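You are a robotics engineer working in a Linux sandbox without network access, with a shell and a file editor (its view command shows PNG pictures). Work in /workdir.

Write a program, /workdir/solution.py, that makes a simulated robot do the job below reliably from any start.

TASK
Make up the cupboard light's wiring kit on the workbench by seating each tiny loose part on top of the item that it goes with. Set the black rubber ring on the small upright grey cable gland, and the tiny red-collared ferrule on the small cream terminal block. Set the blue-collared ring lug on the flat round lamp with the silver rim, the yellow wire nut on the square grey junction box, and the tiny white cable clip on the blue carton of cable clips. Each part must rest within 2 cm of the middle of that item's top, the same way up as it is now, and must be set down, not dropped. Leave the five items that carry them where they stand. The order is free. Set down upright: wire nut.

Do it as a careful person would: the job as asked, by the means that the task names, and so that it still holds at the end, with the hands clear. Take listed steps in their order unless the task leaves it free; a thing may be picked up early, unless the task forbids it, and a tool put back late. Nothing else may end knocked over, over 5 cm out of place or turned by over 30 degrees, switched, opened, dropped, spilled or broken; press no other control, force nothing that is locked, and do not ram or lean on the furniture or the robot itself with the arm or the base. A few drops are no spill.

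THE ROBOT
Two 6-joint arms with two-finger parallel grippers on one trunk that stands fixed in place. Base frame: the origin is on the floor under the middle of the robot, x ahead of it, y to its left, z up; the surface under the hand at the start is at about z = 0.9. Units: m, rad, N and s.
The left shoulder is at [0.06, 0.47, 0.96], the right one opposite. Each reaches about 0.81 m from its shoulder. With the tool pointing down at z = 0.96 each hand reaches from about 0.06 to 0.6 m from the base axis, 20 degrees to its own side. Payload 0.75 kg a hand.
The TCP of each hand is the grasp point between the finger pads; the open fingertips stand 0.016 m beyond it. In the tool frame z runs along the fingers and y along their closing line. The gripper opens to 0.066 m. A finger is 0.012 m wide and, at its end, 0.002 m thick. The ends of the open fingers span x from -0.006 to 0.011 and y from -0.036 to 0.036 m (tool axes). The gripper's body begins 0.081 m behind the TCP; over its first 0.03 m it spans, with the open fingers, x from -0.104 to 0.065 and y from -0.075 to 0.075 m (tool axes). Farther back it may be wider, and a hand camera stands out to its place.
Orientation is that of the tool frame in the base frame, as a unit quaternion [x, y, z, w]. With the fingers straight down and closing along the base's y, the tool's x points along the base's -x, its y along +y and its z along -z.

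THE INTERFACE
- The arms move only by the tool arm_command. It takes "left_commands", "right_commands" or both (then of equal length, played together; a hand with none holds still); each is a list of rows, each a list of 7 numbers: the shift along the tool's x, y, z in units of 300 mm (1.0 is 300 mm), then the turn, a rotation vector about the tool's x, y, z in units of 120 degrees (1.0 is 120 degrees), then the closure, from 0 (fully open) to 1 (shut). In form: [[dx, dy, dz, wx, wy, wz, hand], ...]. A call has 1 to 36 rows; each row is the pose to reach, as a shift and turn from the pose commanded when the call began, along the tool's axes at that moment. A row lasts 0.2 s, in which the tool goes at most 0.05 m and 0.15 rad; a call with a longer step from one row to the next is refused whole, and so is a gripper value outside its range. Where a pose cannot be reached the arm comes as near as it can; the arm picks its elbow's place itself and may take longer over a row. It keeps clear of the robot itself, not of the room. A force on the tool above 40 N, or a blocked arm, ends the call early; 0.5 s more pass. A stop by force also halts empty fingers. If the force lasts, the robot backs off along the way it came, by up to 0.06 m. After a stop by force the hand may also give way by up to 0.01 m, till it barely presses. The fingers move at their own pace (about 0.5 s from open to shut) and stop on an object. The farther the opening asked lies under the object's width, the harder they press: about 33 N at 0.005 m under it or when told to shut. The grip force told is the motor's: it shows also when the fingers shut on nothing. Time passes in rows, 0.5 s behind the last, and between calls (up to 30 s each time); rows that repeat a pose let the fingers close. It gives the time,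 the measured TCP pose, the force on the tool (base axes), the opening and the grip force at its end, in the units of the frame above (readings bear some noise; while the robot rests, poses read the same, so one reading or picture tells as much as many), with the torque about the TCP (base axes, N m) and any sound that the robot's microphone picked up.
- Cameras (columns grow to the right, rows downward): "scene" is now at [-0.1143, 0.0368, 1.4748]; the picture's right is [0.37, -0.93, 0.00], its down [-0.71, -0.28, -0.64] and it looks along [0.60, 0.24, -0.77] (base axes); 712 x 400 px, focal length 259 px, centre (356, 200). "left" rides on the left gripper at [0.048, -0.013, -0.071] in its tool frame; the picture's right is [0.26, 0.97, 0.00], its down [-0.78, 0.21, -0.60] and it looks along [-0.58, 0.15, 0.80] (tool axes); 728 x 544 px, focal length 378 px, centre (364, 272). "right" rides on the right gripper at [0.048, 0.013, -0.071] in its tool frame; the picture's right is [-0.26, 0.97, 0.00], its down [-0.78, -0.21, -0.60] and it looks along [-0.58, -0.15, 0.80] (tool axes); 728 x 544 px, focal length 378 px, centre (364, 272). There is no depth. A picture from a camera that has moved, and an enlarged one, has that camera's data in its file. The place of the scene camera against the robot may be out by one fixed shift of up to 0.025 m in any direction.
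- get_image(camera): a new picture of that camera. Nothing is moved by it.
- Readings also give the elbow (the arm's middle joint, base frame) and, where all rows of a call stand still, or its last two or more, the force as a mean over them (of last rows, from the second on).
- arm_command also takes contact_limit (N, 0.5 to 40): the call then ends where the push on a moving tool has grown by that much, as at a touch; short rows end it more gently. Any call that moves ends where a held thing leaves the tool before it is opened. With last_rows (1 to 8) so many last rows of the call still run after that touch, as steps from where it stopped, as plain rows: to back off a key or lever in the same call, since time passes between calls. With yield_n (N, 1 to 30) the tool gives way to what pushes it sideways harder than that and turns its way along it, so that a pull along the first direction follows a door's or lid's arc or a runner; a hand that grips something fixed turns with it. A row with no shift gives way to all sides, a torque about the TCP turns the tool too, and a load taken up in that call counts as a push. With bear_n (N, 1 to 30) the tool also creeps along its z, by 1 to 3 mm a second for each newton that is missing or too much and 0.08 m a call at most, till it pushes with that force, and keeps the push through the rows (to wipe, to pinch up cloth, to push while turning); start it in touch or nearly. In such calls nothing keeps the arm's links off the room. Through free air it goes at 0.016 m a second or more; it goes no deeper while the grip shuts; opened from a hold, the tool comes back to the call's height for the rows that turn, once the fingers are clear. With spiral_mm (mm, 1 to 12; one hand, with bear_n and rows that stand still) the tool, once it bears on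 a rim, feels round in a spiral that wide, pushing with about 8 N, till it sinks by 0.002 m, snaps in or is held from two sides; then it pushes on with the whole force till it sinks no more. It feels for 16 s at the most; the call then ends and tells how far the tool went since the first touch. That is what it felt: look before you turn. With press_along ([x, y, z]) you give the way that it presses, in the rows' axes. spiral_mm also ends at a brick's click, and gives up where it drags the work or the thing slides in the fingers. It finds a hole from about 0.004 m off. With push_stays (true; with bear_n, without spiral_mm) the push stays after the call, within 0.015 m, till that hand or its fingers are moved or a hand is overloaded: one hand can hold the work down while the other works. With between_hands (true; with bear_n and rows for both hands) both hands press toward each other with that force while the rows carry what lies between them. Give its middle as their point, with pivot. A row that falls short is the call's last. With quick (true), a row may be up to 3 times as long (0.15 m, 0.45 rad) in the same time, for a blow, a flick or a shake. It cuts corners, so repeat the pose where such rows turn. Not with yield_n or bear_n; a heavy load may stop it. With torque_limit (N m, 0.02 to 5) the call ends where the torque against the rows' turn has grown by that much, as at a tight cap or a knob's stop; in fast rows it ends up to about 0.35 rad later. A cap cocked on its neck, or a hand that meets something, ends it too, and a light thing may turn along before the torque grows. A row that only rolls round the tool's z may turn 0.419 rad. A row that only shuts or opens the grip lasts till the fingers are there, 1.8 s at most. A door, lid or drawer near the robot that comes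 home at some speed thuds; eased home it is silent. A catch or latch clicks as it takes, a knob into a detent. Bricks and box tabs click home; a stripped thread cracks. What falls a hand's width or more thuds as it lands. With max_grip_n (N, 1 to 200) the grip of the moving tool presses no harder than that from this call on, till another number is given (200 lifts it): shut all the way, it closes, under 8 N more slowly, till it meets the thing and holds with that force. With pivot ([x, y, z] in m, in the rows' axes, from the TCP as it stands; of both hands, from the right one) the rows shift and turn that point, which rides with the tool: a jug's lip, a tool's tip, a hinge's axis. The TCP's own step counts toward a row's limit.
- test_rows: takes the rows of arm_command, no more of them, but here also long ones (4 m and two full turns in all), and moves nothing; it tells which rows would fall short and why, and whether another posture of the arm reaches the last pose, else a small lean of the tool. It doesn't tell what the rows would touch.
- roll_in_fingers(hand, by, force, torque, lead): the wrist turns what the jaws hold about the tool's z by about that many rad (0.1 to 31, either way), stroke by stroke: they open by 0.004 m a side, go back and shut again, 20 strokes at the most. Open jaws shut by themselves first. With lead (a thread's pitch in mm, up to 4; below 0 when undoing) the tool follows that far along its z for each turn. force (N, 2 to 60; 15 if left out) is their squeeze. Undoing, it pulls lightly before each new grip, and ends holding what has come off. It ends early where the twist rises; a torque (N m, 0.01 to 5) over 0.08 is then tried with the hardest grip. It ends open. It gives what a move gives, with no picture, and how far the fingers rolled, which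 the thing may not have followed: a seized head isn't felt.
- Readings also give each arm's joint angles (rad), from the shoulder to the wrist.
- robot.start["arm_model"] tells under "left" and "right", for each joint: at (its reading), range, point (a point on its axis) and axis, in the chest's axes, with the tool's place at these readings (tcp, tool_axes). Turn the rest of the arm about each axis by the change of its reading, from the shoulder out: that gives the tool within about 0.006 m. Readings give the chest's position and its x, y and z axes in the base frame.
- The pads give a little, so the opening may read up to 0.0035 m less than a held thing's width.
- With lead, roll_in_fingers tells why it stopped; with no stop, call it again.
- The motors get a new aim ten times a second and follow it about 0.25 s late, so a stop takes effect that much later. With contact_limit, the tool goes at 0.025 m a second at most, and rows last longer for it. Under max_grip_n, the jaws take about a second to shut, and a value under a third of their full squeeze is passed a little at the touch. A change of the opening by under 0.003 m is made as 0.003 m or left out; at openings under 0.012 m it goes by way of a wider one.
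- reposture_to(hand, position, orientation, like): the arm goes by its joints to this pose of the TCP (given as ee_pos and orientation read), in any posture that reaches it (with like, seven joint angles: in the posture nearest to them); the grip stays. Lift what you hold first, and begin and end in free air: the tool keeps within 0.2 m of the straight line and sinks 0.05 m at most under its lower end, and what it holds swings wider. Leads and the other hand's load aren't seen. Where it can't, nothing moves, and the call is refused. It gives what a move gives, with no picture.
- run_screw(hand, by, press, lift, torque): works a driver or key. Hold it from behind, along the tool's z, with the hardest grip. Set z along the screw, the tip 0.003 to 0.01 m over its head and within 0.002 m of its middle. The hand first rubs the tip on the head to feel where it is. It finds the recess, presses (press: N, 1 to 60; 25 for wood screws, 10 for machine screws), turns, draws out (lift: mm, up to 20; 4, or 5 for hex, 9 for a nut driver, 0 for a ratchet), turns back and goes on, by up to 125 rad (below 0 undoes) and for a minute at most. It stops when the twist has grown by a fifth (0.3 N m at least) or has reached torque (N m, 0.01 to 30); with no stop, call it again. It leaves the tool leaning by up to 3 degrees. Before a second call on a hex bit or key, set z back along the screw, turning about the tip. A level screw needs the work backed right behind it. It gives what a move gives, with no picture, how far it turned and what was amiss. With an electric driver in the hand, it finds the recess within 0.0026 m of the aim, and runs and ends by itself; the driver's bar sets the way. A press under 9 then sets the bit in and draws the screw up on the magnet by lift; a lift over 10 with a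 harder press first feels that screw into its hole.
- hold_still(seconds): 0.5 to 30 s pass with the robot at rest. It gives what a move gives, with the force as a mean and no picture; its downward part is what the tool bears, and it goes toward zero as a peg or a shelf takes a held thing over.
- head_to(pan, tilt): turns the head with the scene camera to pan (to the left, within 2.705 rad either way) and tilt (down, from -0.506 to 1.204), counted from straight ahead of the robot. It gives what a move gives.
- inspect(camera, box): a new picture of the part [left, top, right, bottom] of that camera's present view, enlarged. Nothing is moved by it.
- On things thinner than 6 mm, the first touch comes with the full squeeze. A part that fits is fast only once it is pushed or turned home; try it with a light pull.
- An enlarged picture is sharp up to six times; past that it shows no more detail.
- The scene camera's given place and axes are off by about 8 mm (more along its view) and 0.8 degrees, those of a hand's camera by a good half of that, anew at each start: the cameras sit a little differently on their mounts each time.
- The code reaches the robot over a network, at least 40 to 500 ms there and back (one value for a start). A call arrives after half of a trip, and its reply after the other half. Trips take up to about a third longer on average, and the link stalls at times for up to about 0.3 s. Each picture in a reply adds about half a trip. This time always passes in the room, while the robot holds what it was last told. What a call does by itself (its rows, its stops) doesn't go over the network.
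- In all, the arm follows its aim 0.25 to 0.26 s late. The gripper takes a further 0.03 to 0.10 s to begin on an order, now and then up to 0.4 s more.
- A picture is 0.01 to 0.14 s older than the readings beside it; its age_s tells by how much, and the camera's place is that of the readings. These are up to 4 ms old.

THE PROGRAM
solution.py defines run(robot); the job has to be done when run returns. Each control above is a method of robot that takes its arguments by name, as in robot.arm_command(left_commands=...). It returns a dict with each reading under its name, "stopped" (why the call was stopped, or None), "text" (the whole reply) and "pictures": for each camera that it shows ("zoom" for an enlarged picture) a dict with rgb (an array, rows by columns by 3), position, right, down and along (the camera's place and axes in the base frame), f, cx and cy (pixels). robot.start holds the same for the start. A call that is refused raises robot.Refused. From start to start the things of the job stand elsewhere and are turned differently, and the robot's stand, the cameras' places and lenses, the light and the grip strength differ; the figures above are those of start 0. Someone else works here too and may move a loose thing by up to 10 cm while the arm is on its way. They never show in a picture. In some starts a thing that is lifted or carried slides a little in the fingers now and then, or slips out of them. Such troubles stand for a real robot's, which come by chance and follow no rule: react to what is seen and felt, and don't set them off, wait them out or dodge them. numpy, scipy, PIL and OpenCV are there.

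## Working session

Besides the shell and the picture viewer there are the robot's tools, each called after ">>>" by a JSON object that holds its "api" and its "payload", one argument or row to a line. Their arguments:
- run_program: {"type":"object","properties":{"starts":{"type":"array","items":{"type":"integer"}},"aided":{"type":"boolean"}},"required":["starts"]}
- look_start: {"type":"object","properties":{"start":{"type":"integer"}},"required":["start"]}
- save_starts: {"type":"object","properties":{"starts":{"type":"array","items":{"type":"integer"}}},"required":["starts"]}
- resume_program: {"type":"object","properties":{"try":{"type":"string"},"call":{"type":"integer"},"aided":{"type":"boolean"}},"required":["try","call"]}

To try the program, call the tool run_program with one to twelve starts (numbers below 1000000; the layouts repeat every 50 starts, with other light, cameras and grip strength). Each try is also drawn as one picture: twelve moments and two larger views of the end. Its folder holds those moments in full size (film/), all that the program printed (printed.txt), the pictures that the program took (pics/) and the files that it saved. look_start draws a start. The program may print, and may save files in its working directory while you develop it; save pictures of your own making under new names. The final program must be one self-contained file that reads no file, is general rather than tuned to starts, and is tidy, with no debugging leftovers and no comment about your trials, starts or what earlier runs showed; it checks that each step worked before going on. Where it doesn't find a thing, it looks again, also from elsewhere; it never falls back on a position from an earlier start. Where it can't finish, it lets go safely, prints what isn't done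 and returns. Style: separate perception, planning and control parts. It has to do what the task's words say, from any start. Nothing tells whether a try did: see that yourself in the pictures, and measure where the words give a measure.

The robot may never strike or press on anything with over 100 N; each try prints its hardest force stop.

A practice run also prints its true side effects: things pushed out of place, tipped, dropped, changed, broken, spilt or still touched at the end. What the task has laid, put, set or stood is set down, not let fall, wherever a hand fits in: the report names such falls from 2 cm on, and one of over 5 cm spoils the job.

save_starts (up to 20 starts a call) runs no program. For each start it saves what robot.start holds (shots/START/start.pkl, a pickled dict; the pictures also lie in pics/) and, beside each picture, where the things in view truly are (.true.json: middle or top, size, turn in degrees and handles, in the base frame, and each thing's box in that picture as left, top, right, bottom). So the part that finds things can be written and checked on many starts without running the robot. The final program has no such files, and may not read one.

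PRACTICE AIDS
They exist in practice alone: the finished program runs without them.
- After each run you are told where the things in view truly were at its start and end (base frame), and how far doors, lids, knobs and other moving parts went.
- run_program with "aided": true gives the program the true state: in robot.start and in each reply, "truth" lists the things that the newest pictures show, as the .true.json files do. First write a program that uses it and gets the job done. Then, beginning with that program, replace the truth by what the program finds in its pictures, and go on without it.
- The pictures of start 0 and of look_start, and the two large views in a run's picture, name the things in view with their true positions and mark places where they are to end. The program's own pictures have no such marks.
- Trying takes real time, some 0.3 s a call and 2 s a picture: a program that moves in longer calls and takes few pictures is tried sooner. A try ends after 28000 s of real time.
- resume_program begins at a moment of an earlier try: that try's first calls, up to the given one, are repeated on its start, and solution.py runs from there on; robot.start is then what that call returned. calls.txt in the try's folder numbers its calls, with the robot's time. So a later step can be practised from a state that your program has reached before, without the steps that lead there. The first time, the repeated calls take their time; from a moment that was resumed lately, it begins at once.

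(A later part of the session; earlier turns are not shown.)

```bash
cd /workdir; cat src/20_calib.py src/30_plan.py
```

```text
# ======================================================================================
# Calibration
# ======================================================================================

@dataclass
class Spot:
    """A place where a thing has stood for some time."""
    pose: Pose
    sightings: list = field(default_factory=list)


@dataclass
class Sighting:
    source: str
    q: np.ndarray           # the arm's joint angles; None for the scene camera
    point: np.ndarray       # the middle of the thing's face, in the frame that the camera rides on
    height: float           # of that face over the thing's foot
    weights: np.ndarray     # turns a miss into standard deviations: across the line of sight, and along it


class World:
    """Where the things and the hands truly are: the best fit to all sightings and touches so far.

    An arm errs by an offset at each joint, by sag under its weight and by a small shift and turn of
    its hand; the scene camera by a shift and a turn.
    """
    ARM_SPREAD = np.array([0.02, 0.02, 0.02, 0.03, 0.03, 0.04] + [0.02] * 4 + [1.5 * MM] * 3 + [0.004] * 3)
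    SCENE_SPREAD = np.array([20 * MM] * 3 + [0.015] * 3)

    def __init__(self, chains):
        self.chains = chains
        self.spreads = {'left': self.ARM_SPREAD, 'right': self.ARM_SPREAD, 'scene': self.SCENE_SPREAD}
        self.errors = {source: np.zeros_like(spread) for source, spread in self.spreads.items()}
        self.mounts = {}
        self.spots, self.now = [], {}
        self.touches = {side: [] for side in SIDES}

    def frame(self, source, q, errors=None):
        """The true place and axes of a hand at these joint angles, or of the scene camera."""
        errors = self.errors[source] if errors is None else errors
        if source == 'scene':
            return self.mounts['head'].position + errors[:3], turn(errors[3:]) @ self.mounts['head'].axes
        chain = self.chains[source]
        tip, tool = chain.pose(q + errors[:6] + chain.loads(q) * np.r_[0, errors[6:10], 0])
        return tip + tool @ errors[10:13], tool @ turn(errors[13:])

    def camera(self, source, q, lens):
        position, axes = self.frame(source, q)
        mount = self.mounts[source]
        return lens.at(position + axes @ mount.position, axes @ mount.axes)

    def pose(self, thing):
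        return self.now[thing].pose if thing in self.now else None

    def sighting(self, source, q, thing, pose):
        position, axes = self.frame(source, q)
        point = (pose.foot + thing.face_z * Z - position) @ axes
        ray = point - self.mounts[source].position
        across = 0.2 * MM + 0.002 * norm(ray) + 0.015 * thing.radius
        along = norm(ray) * (0.01 + 0.1 * norm(ray) + 0.3 * MM / thing.radius)
        lengthwise = np.outer(ray, ray) / (ray @ ray)
        return Sighting(source, q, point, thing.face_z, (np.eye(3) - lengthwise) / across + lengthwise / along)

    def add(self, thing, sighting, pose, anew=False):
        """Notes a sighting of a thing at the place where it is known to be, or at a new one."""
        if anew or thing not in self.now:
            self.now[thing] = Spot(pose)
            self.spots.append(self.now[thing])
        self.now[thing].sightings.append(sighting)

    def refit(self):
        spots = [spot for spot in self.spots if spot.sightings]
        levels = np.array([spot.pose.foot[2] for spot in spots])
        sources = list(self.errors)
        cuts = np.cumsum([len(self.errors[source]) for source in sources])
        spread = np.concatenate([self.spreads[source] for source in sources])
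        tables = {}
        for source in sources:
            rows = [(i, s.q, s.point, s.height, s.weights)
                    for i, spot in enumerate(spots) for s in spot.sightings if s.source == source]
            if rows:
                tables[source] = [np.array(column) for column in zip(*rows)]

        def misses(values):
            *errors, places = np.split(values, cuts)
            feet = np.column_stack([places.reshape(-1, 2), levels])
            result = []
            for source, error in zip(sources, errors):
                if source in tables:
                    index, q, point, height, weights = tables[source]
                    position, axes = self.frame(source, q, error)
                    miss = ((feet[index] + height[:, None] * Z - position)[:, None] @ axes)[:, 0] - point
                    result.append((weights @ miss[..., None]).ravel())
                if self.touches.get(source):
                    q, opening, level = (np.array(column) for column in zip(*self.touches[source]))
                    result.append((lowest(*self.frame(source, q, error), opening) - level) / (0.4 * MM))
            result = np.concatenate(result)
            return np.append(result / (1 + (result / 2) ** 2) ** 0.3, values[:len(spread)] / spread)

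        start = np.concatenate([self.errors[source] for source in sources] + [spot.pose.foot[:2] for spot in spots])
        scale = np.append(spread, np.full(2 * len(spots), 10 * MM))
        *errors, places = np.split(least_squares(misses, start, x_scale=scale, ftol=1e-4, max_nfev=30).x, cuts)
        self.errors = dict(zip(sources, errors))
        for spot, place, level in zip(spots, places.reshape(-1, 2), levels):
            spot.pose = Pose(np.append(place, level), spot.pose.yaw)


def lowest(tip, tool, opening):
    """The level of the lowest corner of the fingertips."""
    return tip[..., 2] - 5 * MM * abs(tool[..., 2, 0]) - (opening / 2 + MM) * abs(tool[..., 2, 1])


# ======================================================================================
# Planning
# ======================================================================================

DOWN = np.diag([-1.0, 1.0, -1.0])
LEANS = np.radians([0, 10, -10, 18, -18, 25, -25, 32, -32, 39, -39])
HOVER = 22 * MM             # of the fingertips over a part or a carrier, for the last look
GAPE = 9 * MM               # between each open finger and the part


def tool_axes(yaw, lean=0.0):
    """Fingers that point down and lean about their level closing line, away from the camera's side."""
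    return turn(Z, yaw) @ turn(Y, -lean) @ DOWN


def hand_points(opening):
    """Points on the hand and on the camera's line of sight, from the middle between the fingertips."""
    fingers = [finger(opening, side, length * MM)[4:] for side in (1, -1) for length in range(0, 80, 8)]
    body = [[x, y, -0.097] for x in np.linspace(-0.108, 0.062, 9) for y in np.linspace(-0.075, 0.075, 8)]
    camera = [[x, y, -0.08] for x in (0.03, 0.065) for y in (-0.03, 0, 0.03)]
    sight = np.linspace(0.2, 1, 5)[:, None] * [0.045, 0, -0.087]
    return np.vstack([*fingers, body, camera, sight])


@dataclass
class Stance:
    """How a hand stands at a part or over a carrier."""
    side: str
    yaw: float
    lean: float
    q: np.ndarray
    cost: float

    @property
    def tool(self):
        return tool_axes(self.yaw, self.lean)

    def tip(self, foot, gap=0.0):
        """Where the fingertips' middle is when their lowest corner is this far over a foot point."""
        return foot + (gap + 5 * MM * abs(np.sin(self.lean))) * Z


class Planner:
    def __init__(self, world):
        self.world = world

    def joints(self, side, tip, tool, near=None):
        """Joint angles that truly give this pose, or None if it is out of easy reach."""
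        chain = self.world.chains[side]
        if near is None:
            near = np.array([0, 0.3, 1.2, 0, 1.5, 0])
            now, wanted = chain.pose(near)[0] - chain.shoulder, tip - 0.2 * tool[:, 2] - chain.shoulder
            if norm(wanted) > 0.62:
                return None
            near[0] = wrap(np.arctan2(wanted[1], wanted[0]) - np.arctan2(now[1], now[0])) * chain.axes[0, 2]
            _, axes, joint_axes, _ = chain.frames(near)
            near[5] = turn_vector(tool @ axes.T) @ joint_axes[5]
        q = chain.solve(tip, tool, near, lambda q: self.world.frame(side, q))
        if q is None or q[2] < 0.4 or (q < chain.range[:, 0] + 0.04).any() or (q > chain.range[:, 1] - 0.04).any():
            return None
        return q

    def raised(self, side, tip, tool, near):
        """Joint angles for a pose in the air, which is drawn towards the shoulder as far as need be."""
        inwards = (self.world.chains[side].shoulder - tip) * [1, 1, 0]
        for share in np.arange(0, 0.3, 0.015):
            q = self.joints(side, tip + share * inwards, tool, near)
            if q is not None and q[2] > min(near[2], 1.0) - 0.15:
                return q
        return near

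    def obstacles(self, but=()):
        """The outline and the top of each known thing."""
        return [(hull(spot.pose.place(thing.points)[:, :2]), spot.pose.foot[2] + thing.height)
                for thing, spot in self.world.now.items() if thing not in but]

    def clearance(self, points, obstacles):
        return min([np.maximum(outside(shape, points[:, :2]), points[:, 2] - top).min() for shape, top in obstacles],
                   default=1.0)

    def stances(self, side, lean, foot, yaws, opening, but):
        """The stances at a foot point that are within reach and clear of the other things."""
        hand, obstacles = hand_points(opening), self.obstacles(but)
        for yaw in yaws:
            stance = Stance(side, yaw, lean, None, 0.0)
            points = stance.tip(foot) + hand @ stance.tool.T
            room = min(self.clearance(points, obstacles), points[hand[:, 2] < -0.075, 2].min() - BENCH_Z - 12 * MM)
            stance.q = self.joints(side, stance.tip(foot), stance.tool) if room > 2 * MM else None
            if stance.q is not None and self.joints(side, stance.tip(foot, HOVER), stance.tool, stance.q) is not None:
                stance.cost = (4 * max(0, 1.1 - stance.q[2]) ** 2 + lean ** 2 + 0.02 * stance.q[5] ** 2
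                               + 2 * max(0, abs(stance.q[5]) - 2.6) + 2 * max(0, 1 - room / (18 * MM)) ** 2)
                yield stance

    def transfer(self, part, pose, goal, carrier=None):
        """The best stances for taking a part and for setting it down at a goal with the same hand and lean."""
        any_yaw = np.radians(np.arange(0, 360, 15))
        yaws = [pose.yaw, pose.yaw + np.pi] if part.symmetry else any_yaw
        opening = part.width + 2 * GAPE
        best, least = None, np.inf
        for lean in LEANS:
            for side in SIDES:
                takes = list(self.stances(side, lean, pose.foot, yaws, opening, [part])) if 2 * lean ** 2 < least else []
                puts = list(self.stances(side, lean, goal, any_yaw, opening, [part, carrier])) if takes else []
                for take in takes:
                    for put in puts:
                        cost = take.cost + put.cost + 0.03 * abs(take.q[5] - put.q[5])
                        if carrier is BLOCK:
                            cost += 0.3 * np.sin(put.yaw - self.world.pose(BLOCK).yaw) ** 2
                        if cost < least:
                            best, least = (take, put), cost
        return best, least

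    def line(self, side, q, tip, tool):
        """Joint angles along a straight way to a near pose."""
        start, axes = self.world.frame(side, q)
        twist, path = turn_vector(tool @ axes.T), [q]
        for share in np.linspace(0, 1, 2 + int(norm(tip - start) / (15 * MM)))[1:]:
            path.append(self.joints(side, start + share * (tip - start), turn(twist, share) @ axes, path[-1]))
            if path[-1] is None:
                raise Trouble('the pose is out of reach')
        return path[1:]

    def route(self, side, start, end, opening, held=None):
        """Joint angles along a way between two postures that rises over whatever stands between them."""
        count = 2 + int(abs(end - start)[:5].max() / 0.04 + abs(end - start)[5] / 0.15)
        postures = np.linspace(start, end, count)
        tips, tools = self.world.frame(side, postures)
        hand, obstacles = hand_points(opening), self.obstacles([held])
        load = upright(held.radius / MM, 0, sides=8) if held else np.empty((0, 3))
        lifts = np.zeros(count)
        for i, (tip, tool) in enumerate(zip(tips, tools)):
            points = tip + np.vstack([hand @ tool.T, load])
            away = min(norm(tip - tips[0]), norm(tip - tips[-1]))
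            lifts[i] = max(0.0, BENCH_Z + min(20 * MM + away, 35 * MM if held else 80 * MM) - points[:, 2].min())
            for shape, top in obstacles:
                near = outside(shape, points[:, :2]) < 15 * MM
                lifts[i] = max(lifts[i], top + 15 * MM - points[near, 2].min(initial=np.inf))
        way = np.append(0, np.cumsum(norm(np.diff(tips, axis=0))))
        lifts = (lifts - 0.8 * abs(way[:, None] - way)).max(1)
        return [self.raised(side, tip + lift * Z, tool, q) if lift > 0 else q
                for q, tip, tool, lift in zip(postures, tips, tools, lifts)] + [end]
```

```bash
cd /workdir; cat src/40_control.py src/50_job.py; cat dev/hook.py dev/lib.py dev/show.py dev/build.sh
```

```text
# ======================================================================================
# Control
# ======================================================================================

ROW_TIME = 0.2
QUICK, CAREFUL, CREEP = 0.12, 0.05, 0.02        # speeds of the fingertips
GRIP_FORCE = 8.0


class Arm:
    """Moves one arm by its joints, making up for their sag and friction."""

    def __init__(self, robot, side, world, planner):
        self.robot, self.side, self.world, self.planner = robot, side, world, planner
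        self.chain = world.chains[side]
        self.closure, self.held = 0.0, None
        self.ways = np.zeros(6)
        self.read(robot.start)
        self.command = self.q + self.lead(self.q, self.ways)
        tip, tool = self.chain.pose(self.command)
        self.read(robot.reposture_to(hand=side, position=(tip - tool @ TIP).tolist(),
                                     orientation=Rotation.from_matrix(tool).as_quat().tolist(),
                                     like=list(robot.start[side + '_joint angles'])))

    def read(self, reply):
        self.q = self.chain.read(reply, self.side)
        self.opening = reply[self.side + '_opening']

    @property
    def pose(self):
        return self.world.frame(self.side, self.q)

    @property
    def level(self):
        return lowest(*self.pose, self.opening)

    def lead(self, q, ways):
        """How far the command must lie from q to hold the joints there (way 0) or to drag them there (1, -1)."""
        reach = self.chain.loads(q)[1]
        sag = np.array([0, -1 - 46 * reach, -6, 0, 0, 0])
        friction = np.array([3.8, 5.6 + 31 * reach, 9.5, 2, 5.3, 5.3])
        return (sag + friction * ways) / 1000

    def send(self, commands, **options):
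        """Plays joint commands as rows. Returns False if the robot stopped early."""
        rows = [self.command]
        for command in commands:
            (a, a_axes), (b, b_axes) = self.chain.pose(rows[-1]), self.chain.pose(command)
            count = 1 + int(max(norm(b - a) / 0.042, norm(turn_vector(b_axes @ a_axes.T)) / 0.135))
            rows += list(np.linspace(rows[-1], command, count + 1)[1:])
        for first in range(1, len(rows), 36):
            tips, tools = self.chain.pose(np.array(rows[first - 1:first + 36]))
            points = tips - tools @ TIP
            shifts = (points[1:] - points[0]) @ tools[0] / 0.3
            turns = turn_vector(tools[0].T @ tools[1:]) / np.radians(120)
            table = np.column_stack([shifts, turns, np.full(len(shifts), self.closure)])
            reply = self.robot.arm_command(**{self.side + '_commands': table.tolist()}, **options)
            self.read(reply)
            if reply['stopped']:
                self.command, self.ways = self.q, np.zeros(6)
                return False
            self.command = rows[first - 1 + len(table)]
        return True

    def follow(self, path, speed):
        """Goes through these joint angles, slowing down at the end and where the elbow is nearly straight."""
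        path = np.array([self.q, *path])
        steps = np.diff(path, axis=0)
        lengths = np.maximum(norm(np.diff(self.chain.pose(path)[0], axis=0)), abs(steps).max(1) * 0.22)
        speeds = np.where(path[1:, 2] < 1.0, min(speed, CAREFUL), speed)
        times = np.append(0, np.cumsum(lengths / speeds + 1e-6))
        moments = np.linspace(0, times[-1], 2 + int(times[-1] / ROW_TIME))
        moments = np.concatenate([moments[:-1], times[-1] - moments[1] * np.array([0.4, 0.1, 0])])
        rows = np.column_stack([np.interp(moments, times, joint) for joint in path.T])

        commands, bias = [], np.zeros(6)
        ways = self.ways
        for i, row in enumerate(rows):
            ahead = rows[min(i + 2, len(rows) - 1)] - row if i else rows[min(3, len(rows) - 1)] - row
            if i < len(rows) - 3 or i == 0:
                ways = np.where(abs(ahead) > 0.0012, np.sign(ahead), ways)
            commands.append(row + self.lead(row, ways))
        self.ways = ways
        return self.send(commands)

    def relax(self, **options):
        """Takes the strain off the joints, so that they neither press nor creep."""
        self.ways = np.zeros(6)
        return self.send([self.q + self.lead(self.q, self.ways)], **options)

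    def travel(self, q):
        """Goes to a far posture, over whatever stands in the way."""
        for speed in (QUICK, CAREFUL, CAREFUL, CREEP):
            if self.follow(self.planner.route(self.side, self.q, q, max(self.opening, self.gape), self.held), speed):
                return
            self.check_hold()
        raise Trouble('the arm is blocked')

    @property
    def gape(self):
        return (1 - self.closure) * MAX_OPENING

    def move(self, tip, tool, speed=CAREFUL):
        """Goes straight to a near pose."""
        done = self.follow(self.planner.line(self.side, self.q, tip, tool), speed)
        self.check_hold()
        return done

    def settle(self, tip, tool, within):
        for _ in range(5):
            if (abs(self.pose[0] - tip) < within).all():
                break
            self.move(tip, tool)

    def touch_down(self, tip, tool, depth):
        """Sinks along the vertical through a point till something bears the hand. False if nothing does."""
        aim = tip[2] - 2 * MM
        while aim > tip[2] - depth - 6 * MM:
            before = self.pose[0][2]
            done = self.move(np.append(tip[:2], aim), tool, CREEP)
            if done and before - self.pose[0][2] < 1 * MM and before - aim > 5 * MM:
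                self.relax()
                return True
            aim = self.pose[0][2] - 6 * MM
        return False

    def ease_off(self, least):
        """Rises from a touch by a little more than the least height."""
        start, tool = self.pose
        for extra in np.arange(0.5, 8, 1.0) * MM:
            if self.pose[0][2] > start[2] + least:
                break
            self.move(start + (least + extra) * Z, tool, CREEP)
        self.relax()

    def open(self, opening):
        self.closure, self.held = float(np.clip(1 - opening / MAX_OPENING, 0, 1)), None
        self.send([self.command] * 2)

    def grip(self, part):
        self.closure = 1.0
        self.send([self.command] * 6, max_grip_n=GRIP_FORCE)
        self.held = part
        self.check_hold()

    def check_hold(self):
        if self.held and not 0.45 * self.held.width < self.opening < self.held.width + 3 * MM:
            part, self.held = self.held, None
            raise Lost(f'the {part.name} is not in the fingers')


# ======================================================================================
# The job
# ======================================================================================

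GOOD_FIND = 0.65
BENCH_MIDDLE, BENCH_REACH = 0.41, 0.2


class Job:
    def __init__(self, robot):
        self.robot = robot
        self.world = World({side: Chain(robot.start, side) for side in SIDES})
        self.planner = Planner(self.world)
        self.arms = {side: Arm(robot, side, self.world, self.planner) for side in SIDES}

    # ---- looking

    def posture(self, side, x, y, z, yaw=0.0, lean=0.0):
        """Joint angles for a pose given for the left arm, mirrored for the right; yaw counts from the arm's heading."""
        mirror = 1 if side == 'left' else -1
        tip = np.array([x, mirror * y, z])
        heading = tip - self.world.chains[side].shoulder
        return self.planner.joints(side, tip, tool_axes(np.arctan2(heading[1], heading[0]) + mirror * yaw, lean))

    def park(self, arm):
        q = self.posture(arm.side, 0.33, 0.62, 1.12)
        if abs(q - arm.q).max() > 0.1:
            arm.travel(self.posture(arm.side, 0.34, 0.35, 1.1)) if abs(arm.pose[0][1]) < 0.45 else None
            arm.travel(q)

    def scene_views(self):
        whole = Camera.of(self.robot.get_image(camera='scene')['pictures']['scene'])
        self.world.mounts.setdefault('head', whole)
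        self.world.mounts.setdefault('scene', whole.at(np.zeros(3), np.eye(3)))
        views = []
        for y in (0.3, 0.0, -0.3):
            corners = np.array([[x, y + side * BENCH_REACH, z] for x, z in ((0.21, 0.9), (0.6, 0.96)) for side in (1, -1)])
            pixels = whole.project(corners)
            box = np.r_[np.maximum(pixels.min(0), 0), np.minimum(pixels.max(0), 2 * whole.centre)].astype(int)
            picture = self.robot.inspect(camera='scene', box=box.tolist())['pictures']['zoom']
            view = View(picture['rgb'], self.world.camera('scene', None, Camera.of(picture)))
            views.append((view, np.array([BENCH_MIDDLE, y, BENCH_Z])))
        return views

    def survey(self):
        for arm in self.arms.values():
            self.park(arm)
        views = self.scene_views()
        for thing in THINGS:
            finds = [f for view, middle in views for f in find(self.masked(view, thing), thing, middle, BENCH_REACH, 4)]
            best = max(finds, key=lambda f: f.quality, default=None)
            if best and best.quality > GOOD_FIND:
                self.note('scene', None, thing, best.pose, BENCH_Z, views[0][0].camera)
        self.world.refit()

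    def masked(self, view, thing):
        return view.without([spot.pose.place(other.points) for other, spot in self.world.now.items()
                             if other is not thing and other is not CARRIER.get(thing)
                             or other is CARRIER.get(thing) and self.level_of(thing) < BENCH_Z + MM])

    def level_of(self, thing):
        return self.world.pose(thing).foot[2] if thing in self.world.now else BENCH_Z

    def note(self, source, q, thing, pose, level, camera, trusted=True):
        face = camera.lift(camera.project(pose.foot + thing.face_z * Z), level + thing.face_z)
        standing = Pose(face - thing.face_z * Z, pose.yaw)
        known = self.world.pose(thing)
        moved = trusted and known is not None and norm(known.foot - standing.foot) > 3 * MM + 0.025 * camera.depth(face)
        self.world.add(thing, self.world.sighting(source, q, thing, pose), standing, anew=moved)
        if camera.depth(face) < 0.2:
            self.world.pose(thing).yaw = pose.yaw

    def hand_view(self, arm, picture, q, opening):
        tip, tool = self.world.frame(arm.side, q)
        fingers = [tip + (finger(opening - MM, side, 75 * MM) * [1.15, 1.03, 1] + MM * Z) @ tool.T for side in (1, -1)]
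        return View(picture['rgb'], self.world.camera(arm.side, q, Camera.of(picture)), fingers)

    def shoot(self, arm):
        return self.robot.get_image(camera=arm.side)['pictures'][arm.side], arm.q, arm.opening

    def study(self, arm, shot, reach=12 * MM, trusted=True):
        view, seen = self.hand_view(arm, *shot), set()
        for thing, spot in list(self.world.now.items()):
            if thing is not arm.held and norm(spot.pose.foot - view.camera.position) < 0.4:
                finds = find(self.masked(view, thing), thing, spot.pose.foot, reach, 2)
                if finds and finds[0].quality > GOOD_FIND:
                    self.note(arm.side, shot[1], thing, finds[0].pose, spot.pose.foot[2], view.camera, trusted)
                    seen.add(thing)
        self.world.refit()
        return view, seen

    def look(self, arm):
        return self.study(arm, self.shoot(arm))

    def calibrate(self, arm):
        shots = []
        for place, opening in (((0.36, 0.25, 1.08, 0.0), 0.066), ((0.36, 0.15, 1.08, -1.2), 0.02), ((0.42, 0.2, 1.06, 2.0), 0.045)):
            arm.open(opening)
            arm.travel(self.posture(arm.side, *place))
            shots.append(self.shoot(arm))
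        camera, (tip, tool) = Camera.of(shots[0][0]), arm.chain.pose(shots[0][1])
        told = camera.at((camera.position - tip) @ tool, tool.T @ camera.axes)
        self.world.mounts[arm.side], _ = fit_mount(told, [(picture['rgb'], opening) for picture, _, opening in shots])
        for shot in shots:
            self.study(arm, shot, 55 * MM, trusted=False)

    def ready(self, side):
        for other in self.arms.values():
            if other.side != side:
                self.park(other)
        if side not in self.world.mounts:
            self.calibrate(self.arms[side])
        return self.arms[side]

    # ---- handling

    def hover(self, arm, stance, foot, height):
        arm.travel(self.planner.raised(arm.side, stance.tip(foot, height), stance.tool, stance.q))

    def take(self, part, take):
        arm = self.ready(take.side)
        arm.open(part.width + 2 * GAPE)
        for height in (60 * MM, HOVER + part.height / 2):
            self.hover(arm, take, self.world.pose(part).foot, height)
            if part not in self.look(arm)[1]:
                raise Lost(f'the {part.name} is not where it was')
        for _ in range(4):
            pose = self.world.pose(part)
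            if part.symmetry:
                take.yaw += wrap(pose.yaw - take.yaw, np.pi)
            arm.settle(take.tip(pose.foot, 6 * MM), take.tool, [1.2 * MM, 1.2 * MM, 3 * MM])
            if not arm.touch_down(take.tip(pose.foot), take.tool, 8 * MM):
                raise Trouble('the bench is not felt')
            debug('touch level', (arm.level - BENCH_Z) / MM)
            self.world.touches[arm.side].append((arm.q, arm.opening, BENCH_Z))
            if part not in self.look(arm)[1]:
                raise Lost(f'the {part.name} is not between the fingers')
            miss = (self.world.pose(part).foot - arm.pose[0]) @ turn(Z, take.yaw)
            debug('miss', miss / MM)
            if abs(miss[0]) < 2.5 * MM and abs(miss[1]) < 1.5 * MM:
                break
            arm.move(arm.pose[0] + 6 * MM * Z, take.tool)
        arm.grip(part)
        debug('gripped', arm.opening / MM)
        self.shoot(arm)
        del self.world.now[part]
        arm.move(arm.pose[0] + 15 * MM * Z, take.tool)
        self.shoot(arm)
        return arm

    def put(self, arm, part, put):
        carrier = CARRIER[part]
        top = lambda: self.world.pose(carrier).foot + carrier.height * Z
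        self.hover(arm, put, top(), HOVER)
        debug('carrier seen', carrier in self.look(arm)[1])
        arm.settle(put.tip(top(), 8 * MM), put.tool, [1.2 * MM, 1.2 * MM, 3 * MM])
        if not arm.touch_down(put.tip(top()), put.tool, 8 * MM):
            raise Trouble('the carrier is not felt')
        debug('put touch', (arm.level - top()[2]) / MM, (arm.pose[0] - top())[:2] / MM)
        self.shoot(arm)
        arm.ease_off(0.3 * MM)
        debug('eased', (arm.level - top()[2]) / MM, (arm.pose[0] - top())[:2] / MM)
        arm.open(part.width + 2 * GAPE)
        self.shoot(arm)
        arm.move(arm.pose[0] + (part.height + 12 * MM) * Z, put.tool)
        self.shoot(arm)

    def work(self):
        self.robot.head_to(pan=0.0, tilt=0.8)
        self.survey()
        for part in (FERRULE, RING, LUG, NUT, CLIP):
            carrier = CARRIER[part]
            try:
                stances, cost = self.planner.transfer(part, self.world.pose(part), self.world.pose(carrier).foot + carrier.height * Z, carrier)
                if not stances:
                    raise Trouble('no plan')
                debug('PART', part.name, round(cost, 2), [(s.side, round(np.degrees(s.lean)), s.q[[2, 5]].round(2)) for s in stances])
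                self.put(self.take(part, stances[0]), part, stances[1])
            except Trouble as trouble:
                debug('TROUBLE', part.name, trouble)
        for arm in self.arms.values():
            self.park(arm)
        self.scene_views()


def run(robot):
    Job(robot).work()


# ---------------------------------------------------------------- development hook
import pickle as _pk, traceback as _tb, time as _time
np.set_printoptions(precision=1, suppress=True, linewidth=200)
_LOG = []; _LINES = []; _STATE = dict(call=0, t=0, truth={})
_SHORT={'grommet':'ring','cable gland':'gland','wire ferrule':'ferrule','three way terminal strip':'block','ring lug':'lug','cupboard downlight':'lamp','wire nut':'nut','surface junction box':'box','six millimetre cable clip':'clip','cable clip box':'carton'}
def debug(*a):
    _LINES.append('[%d %.0fs] ' % (_STATE['call'], _STATE['t']) + ' '.join('%.2f' % x if isinstance(x, (float, np.floating)) else str(x) for x in a))
class _Spy:
    def __init__(s, robot): s.r = robot; s.start = robot.start; s.Refused = robot.Refused
    def __getattr__(s, name):
        f = getattr(s.r, name)
        def call(**kw):
            r = f(**kw); _STATE['call'] += 1; _STATE['t'] = r.get('t', _STATE['t'])
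            keep = {k: v for k, v in r.items() if k not in ('pictures', 'truth', 'text')}
            keep['pictures'] = {k: {a: b for a, b in p.items() if a != 'rgb'} for k, p in r.get('pictures', {}).items()}
            T = {_SHORT[t['name']]: t for t in r.get('truth', []) if t['name'] in _SHORT}; keep['truth'] = T
            ch = []
            for n, t in T.items():
                o = _STATE['truth'].get(n); v = (*t['centre'], t['yaw'], t['tilt'])
                if o and (max(abs(a - b) for a, b in zip(o[:3], v[:3])) > 0.0011 or abs(o[3] - v[3]) > 2 or abs(o[4] - v[4]) > 2): ch.append('%s %s' % (n, ' '.join('%g' % x for x in v)))
                _STATE['truth'][n] = v
            if ch: debug('    truth:', '; '.join(ch))
            if r.get('stopped'): debug('STOP', r['stopped'])
            e = dict(name=name, call=_STATE['call'], r=keep, kw={k: v for k, v in kw.items() if 'commands' not in k})
            if r.get('pictures') and 'job' in _STATE:
                j = _STATE['job']; a = j.arms.get(kw.get('camera')) if hasattr(j, 'arms') else None
                e.update(errors={k: v.copy() for k, v in j.world.errors.items()}, mounts={k: v.__dict__ for k, v in j.world.mounts.items()},
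                         now={t.name: (sp.pose.foot, sp.pose.yaw) for t, sp in j.world.now.items()})
                if a: e.update(q=a.q, opening=a.opening, held=a.held and a.held.name)
            _LOG.append(e)
            return r
        return call
_follow = Arm.follow
def _follow_log(s, path, speed, *a, **k):
    q0, c0, w0 = s.q, s.command, s.ways
    r = _follow(s, path, speed, *a, **k)
    _LOG.append(dict(name='follow', side=s.side, q0=q0, c0=c0, w0=w0, qt=np.array(path[-1]), q=s.q, c=s.command, w=s.ways, speed=speed, n=len(path), done=r, call=_STATE['call']))
    return r
Arm.follow = _follow_log
_init = Job.__init__
def _init_log(s, robot): _init(s, robot); _STATE['job'] = s
Job.__init__ = _init_log
_run = run
def run(robot):
    t0 = _time.process_time()
    try: _run(_Spy(robot))
    except Exception: _LINES.append(_tb.format_exc()); print(_tb.format_exc()[-500:])
    finally:
        debug('end cpu', _time.process_time() - t0)
        open('debug.txt', 'w').write('\n'.join(_LINES) + '\n')
        _pk.dump(dict(start={k: v for k, v in robot.start.items() if k != 'pictures'}, log=_LOG), open('log.pkl', 'wb'))
import glob,sys
sys.path.insert(0,'/workdir/dev')
from data import *
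exec(''.join(open(f).read() for f in sorted(glob.glob('/workdir/src/*.py'))))
TH=dict(ring=RING,ferrule=FERRULE,lug=LUG,nut=NUT,clip=CLIP,gland=GLAND,block=BLOCK,lamp=LAMP,box=BOX,carton=CARTON)
NM={v:k for k,v in TH.items()}
def tfoot(t): return np.array([*t['centre'][:2],t['foot_top_z'][0]])
def crop(view,thing,pose,S=200,txt='',draw=True,k=1.5):
    cam=view.camera; P=np.vstack([cam.project(pose.place(p.points)) for p in thing.patches])
    c=(P.min(0)+P.max(0))/2; h=max((P.max(0)-P.min(0)).max()/2*k,10); s=S/2/h
    M=np.array([[s,0,S/2-s*c[0]],[0,s,S/2-s*c[1]]])
    im=cv2.warpAffine(bgr(view.rgb),M,(S,S),flags=cv2.INTER_CUBIC)
    if draw:
        px,n,_,_=edge_points(view,thing,pose)
        for u in (px-c)*s+S/2: cv2.circle(im,(int(u[0]*16),int(u[1]*16)),8,(0,255,0),-1,cv2.LINE_AA,4)
    cv2.putText(im,txt,(2,12),0,0.42,(255,255,255),1,cv2.LINE_AA)
    return im
def runlog(run):
    import os
    d=glob.glob(f'/workdir/runs/{run}')[0]; D=pickle.load(open(d+'/log.pkl','rb'))
    F=[f for f in sorted(glob.glob(d+'/pics/*.png'),key=lambda f:int(os.path.basename(f).split('_')[0])) if not os.path.basename(f).startswith('000')]
    P=[e for e in D['log'] if e['name'] in('get_image','inspect')]
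    assert len(F)==len(P),(len(F),len(P))
    for e,f in zip(P,F): e['file']=f
    D['pics']={e['call']:e for e in P}
    return D
def epic(e):
    p=dict(list(e['r']['pictures'].values())[0]); p['rgb']=bgr(cv2.imread(e['file'])); return p
def replay(D,e):
    st=D['start']; W=World({h:Chain(st,h) for h in SIDES}); W.errors=e['errors']; W.mounts={k:Camera(**v) for k,v in e['mounts'].items()}
    for th in THINGS:
        if th.name in e['now']: W.now[th]=Spot(Pose(*e['now'][th.name]))
    return W
# show.py cols width run:call,call[:crop] ...
from lib import *
ims=[]
for a in sys.argv[3:]:
    run,calls,*c=a.split(':'); D=runlog(run)
    for k in calls.split(','):
        k=min(D['pics'],key=lambda x:abs(x-int(k)-0.1)); im=cv2.imread(D['pics'][k]['file'])
        if c and im.shape[0]==544: im=im[80:350,184:544]
        im=cv2.resize(im,(int(sys.argv[2]),im.shape[0]*int(sys.argv[2])//im.shape[1]),interpolation=cv2.INTER_CUBIC if c else cv2.INTER_AREA)
        cv2.putText(im,f'{run[-2:]}:{k}',(3,14),0,0.5,(0,255,0),1,cv2.LINE_AA); ims.append(im)
cv2.imwrite('/workdir/pics/m.png',mont(ims,int(sys.argv[1])))
#!/bin/sh
cd /workdir && cat src/*.py dev/hook.py > solution.py && python -c "import solution"
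```

```bash
cd /workdir; ls runs runs/007_start1; cat runs/007_start1/debug.txt; cat runs/007_start4/debug.txt
```

```text
runs:
002_start5
003_start5
004_start5
005_start5
006_start0
006_start1
006_start10
006_start11
006_start12
006_start2
006_start3
006_start4
006_start6
006_start7
006_start8
006_start9
007_start1
007_start4

runs/007_start1:
calls.txt
debug.txt
film
film.png
log.pkl
pics
printed.txt
solution.py
[11 17s] PART ferrule 0.16 [('left', 10, array([1. , 0.4])), ('left', 10, array([1.4, 0.2]))]
[29 58s] touch level 2.69
[30 58s] TROUBLE ferrule the ferrule is not between the fingers
[30 58s] PART rubber ring 0.00 [('left', 0, array([ 1.3, -0.1])), ('left', 0, array([ 1.2, -0. ]))]
[39 74s] touch level 0.05
[40 74s] miss [-0.8 -0.2 -0.1]
[41 77s] gripped 20.10
[43 79s]     truth: ring 0.275 0.031 0.918 30 1
[45 82s]     truth: ring 0.435 0.145 0.954 60 1
[46 82s] carrier seen False
[47 84s]     truth: ring 0.436 0.144 0.94 60 0
[48 86s]     truth: ring 0.437 0.145 0.933 61 0
[50 89s] put touch 0.09 [ 1.1 -0.2]
[54 92s] eased -0.24 [ 1.5 -0.3]
[58 96s] PART ring lug 0.29 [('right', 18, array([1.7, 1.4])), ('right', 18, array([1. , 0.1]))]
[80 140s] touch level -0.34
[81 140s] miss [-0.8 -1.7 -1.6]
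[86 148s] touch level -0.50
[87 148s] miss [-1.4  0.8 -1.3]
[88 151s] gripped 6.30
[90 153s]     truth: lug 0.343 -0.136 0.918 -10 0
[92 157s]     truth: lug 0.464 -0.027 0.937 45 1
[93 157s] carrier seen False
[94 159s]     truth: lug 0.463 -0.026 0.92 45 0
[96 162s]     truth: lug 0.463 -0.025 0.917 45 0
[97 164s]     truth: lug 0.463 -0.025 0.915 45 0
[99 166s] put touch -0.45 [1.1 2. ]
[101 168s]     truth: lug 0.464 -0.024 0.917 45 0
[102 168s] eased 1.57 [1.7 2.6]
[103 170s]     truth: lug 0.465 -0.024 0.915 45 0
[106 172s] PART wire nut 0.00 [('right', 0, array([ 1.1, -0.1])), ('right', 0, array([ 1.4, -0.1]))]
[115 186s] touch level -0.45
[116 186s] miss [-1.2  0.1 -0.1]
[117 190s] gripped 12.00
[119 192s]     truth: nut 0.354 -0.034 0.929 -71 0
[121 196s]     truth: nut 0.478 -0.272 0.973 -100 1
[122 196s] carrier seen False
[123 198s]     truth: nut 0.476 -0.272 0.958 -100 1
[124 199s]     truth: nut 0.478 -0.272 0.96 -101 1
[125 201s]     truth: nut 0.478 -0.273 0.951 -101 0
[127 203s] put touch -0.93 [ 2.5 -0.8]
[129 205s]     truth: nut 0.48 -0.272 0.953 -101 0
[130 206s] eased 1.95 [ 3.1 -0.5]
[131 207s]     truth: nut 0.48 -0.272 0.951 -101 0
[134 209s] PART cable clip 0.01 [('left', 0, array([2.2, 0.5])), ('left', 0, array([1.7, 0.6]))]
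[145 231s] touch level -0.60
[146 231s] miss [-0.9  0.3  0. ]
[147 234s] gripped 7.40
[149 236s]     truth: clip 0.292 0.285 0.919 164 1
[151 240s]     truth: clip 0.442 0.37 0.982 -164 1
[152 240s] carrier seen False
[153 242s]     truth: clip 0.443 0.37 0.965 -164 1
[154 243s]     truth: clip 0.443 0.371 0.959 -164 0
[156 246s] put touch -0.21 [-0.   0.7]
[158 247s]     truth: clip 0.443 0.371 0.961 -164 0
[159 248s] eased 2.48 [0.6 0.5]
[160 249s]     truth: clip 0.443 0.371 0.959 -164 0
[169 258s] end cpu 13.43
[11 18s] PART ferrule 0.06 [('left', 0, array([ 1.4, -0.6])), ('left', 0, array([1.2, 0.6]))]
[29 60s] touch level 0.08
[30 60s] miss [ 1.1  0.3 -0.1]
[31 63s] gripped 6.20
[33 65s]     truth: ferrule 0.304 0.048 0.919 84 0
[35 69s]     truth: ferrule 0.396 0.067 0.936 165 1
[36 69s] carrier seen False
[37 72s]     truth: ferrule 0.395 0.066 0.922 165 1
[38 73s]     truth: ferrule 0.395 0.065 0.917 165 0
[40 76s] put touch 0.23 [-0.2 -0.7]
[43 79s]     truth: ferrule 0.395 0.065 0.919 165 0
[44 80s] eased 2.02 [ 0.2 -0.8]
[45 81s]     truth: ferrule 0.394 0.065 0.917 165 0
[48 83s] PART rubber ring 0.02 [('left', 0, array([1.5, 0.7])), ('left', 0, array([1.2, 0.7]))]
[59 99s] touch level 0.68
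[60 99s] miss [ 1.  -0.  -0.4]
[61 103s] gripped 20.70
[63 105s]     truth: ring 0.399 0.169 0.921 -93 1
[65 107s]     truth: ring 0.449 0.177 0.953 -93 1
[66 107s] carrier seen True
[67 109s]     truth: ring 0.449 0.179 0.941 -94 1
[68 111s]     truth: ring 0.45 0.178 0.933 -93 0
[70 113s] put touch 1.40 [ 1.5 -0.9]
[72 115s]     truth: ring 0.45 0.177 0.936 -94 1
[73 116s] eased 3.60 [ 1.7 -0.9]
[74 117s]     truth: ring 0.45 0.177 0.933 -94 0
[77 119s] PART ring lug 0.20 [('right', 18, array([1.7, 0.1])), ('right', 18, array([1.1, 0.2]))]
[101 170s] touch level 1.20
[102 170s] miss [-0.9  0.8 -1.6]
[103 174s] gripped 6.20
[105 175s]     truth: lug 0.381 -0.12 0.918 43 0
[107 178s]     truth: lug 0.492 -0.094 0.938 30 0
[108 178s] carrier seen True
[109 180s]     truth: lug 0.491 -0.096 0.92 29 1
[110 182s]     truth: lug 0.493 -0.095 0.925 30 0
[111 183s]     truth: lug 0.491 -0.094 0.925 30 0
[112 185s]     truth: lug 0.492 -0.095 0.915 30 0
[114 188s] put touch -0.63 [1.  0.1]
[117 191s] eased 0.67 [1.4 0.4]
[121 194s] PART wire nut 0.06 [('right', 0, array([1.8, 0.9])), ('right', 0, array([1.5, 0.8]))]
[130 208s] touch level -0.68
[131 208s] miss [ 0.8 -0.5  0.1]
[132 212s] gripped 12.20
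[134 213s]     truth: nut 0.365 -0.223 0.926 89 0
[136 216s]     truth: nut 0.447 -0.253 0.974 89 1
[137 216s] carrier seen False
[138 218s]     truth: nut 0.446 -0.254 0.958 89 0
[139 220s]     truth: nut 0.447 -0.254 0.951 89 0
[141 222s] put touch -0.44 [-0.  -0.8]
[143 224s]     truth: nut 0.447 -0.254 0.953 89 1
[144 225s] eased 0.16 [ 0.2 -1.1]
[148 230s] PART cable clip 0.03 [('left', 0, array([ 1.7, -0.9])), ('left', 0, array([ 1.6, -0.7]))]
[161 256s] touch level -0.13
[162 256s] miss [ 0.1 -0.3 -0. ]
[163 260s] gripped 6.90
[165 262s]     truth: clip 0.301 0.135 0.92 -107 0
[167 266s]     truth: clip 0.455 0.353 0.981 -60 1
[168 266s] carrier seen False
[169 268s]     truth: clip 0.457 0.354 0.965 -59 1
[171 271s]     truth: clip 0.455 0.352 0.958 -60 0
[173 274s] put touch 0.44 [-1.1 -1. ]
[176 277s] eased 1.26 [-1.7 -0.8]
[186 287s] end cpu 12.68
```

View /workdir/start0/pics/000_scene.png

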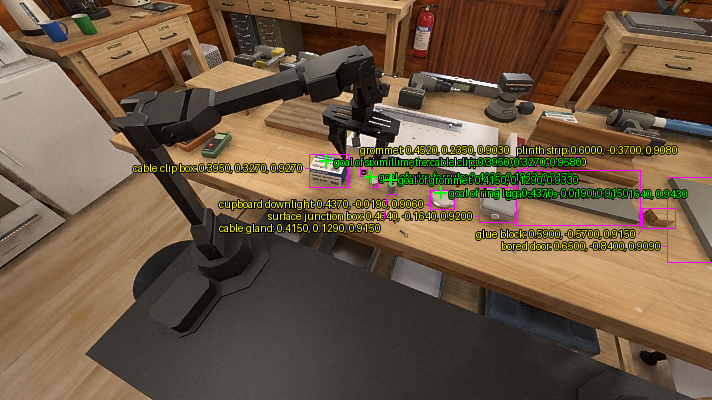

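```bash
cd /workdir/dev; export OMP_NUM_THREADS=1 OPENBLAS_NUM_THREADS=1; python show.py 4 400 007_start4:32,34,36,41,46,48,62,64,66,71,75,77,104,106,108,115,119,121,133,135,137,142,146,148,164,166,168,174,178,180
```

```text
(no output)
```

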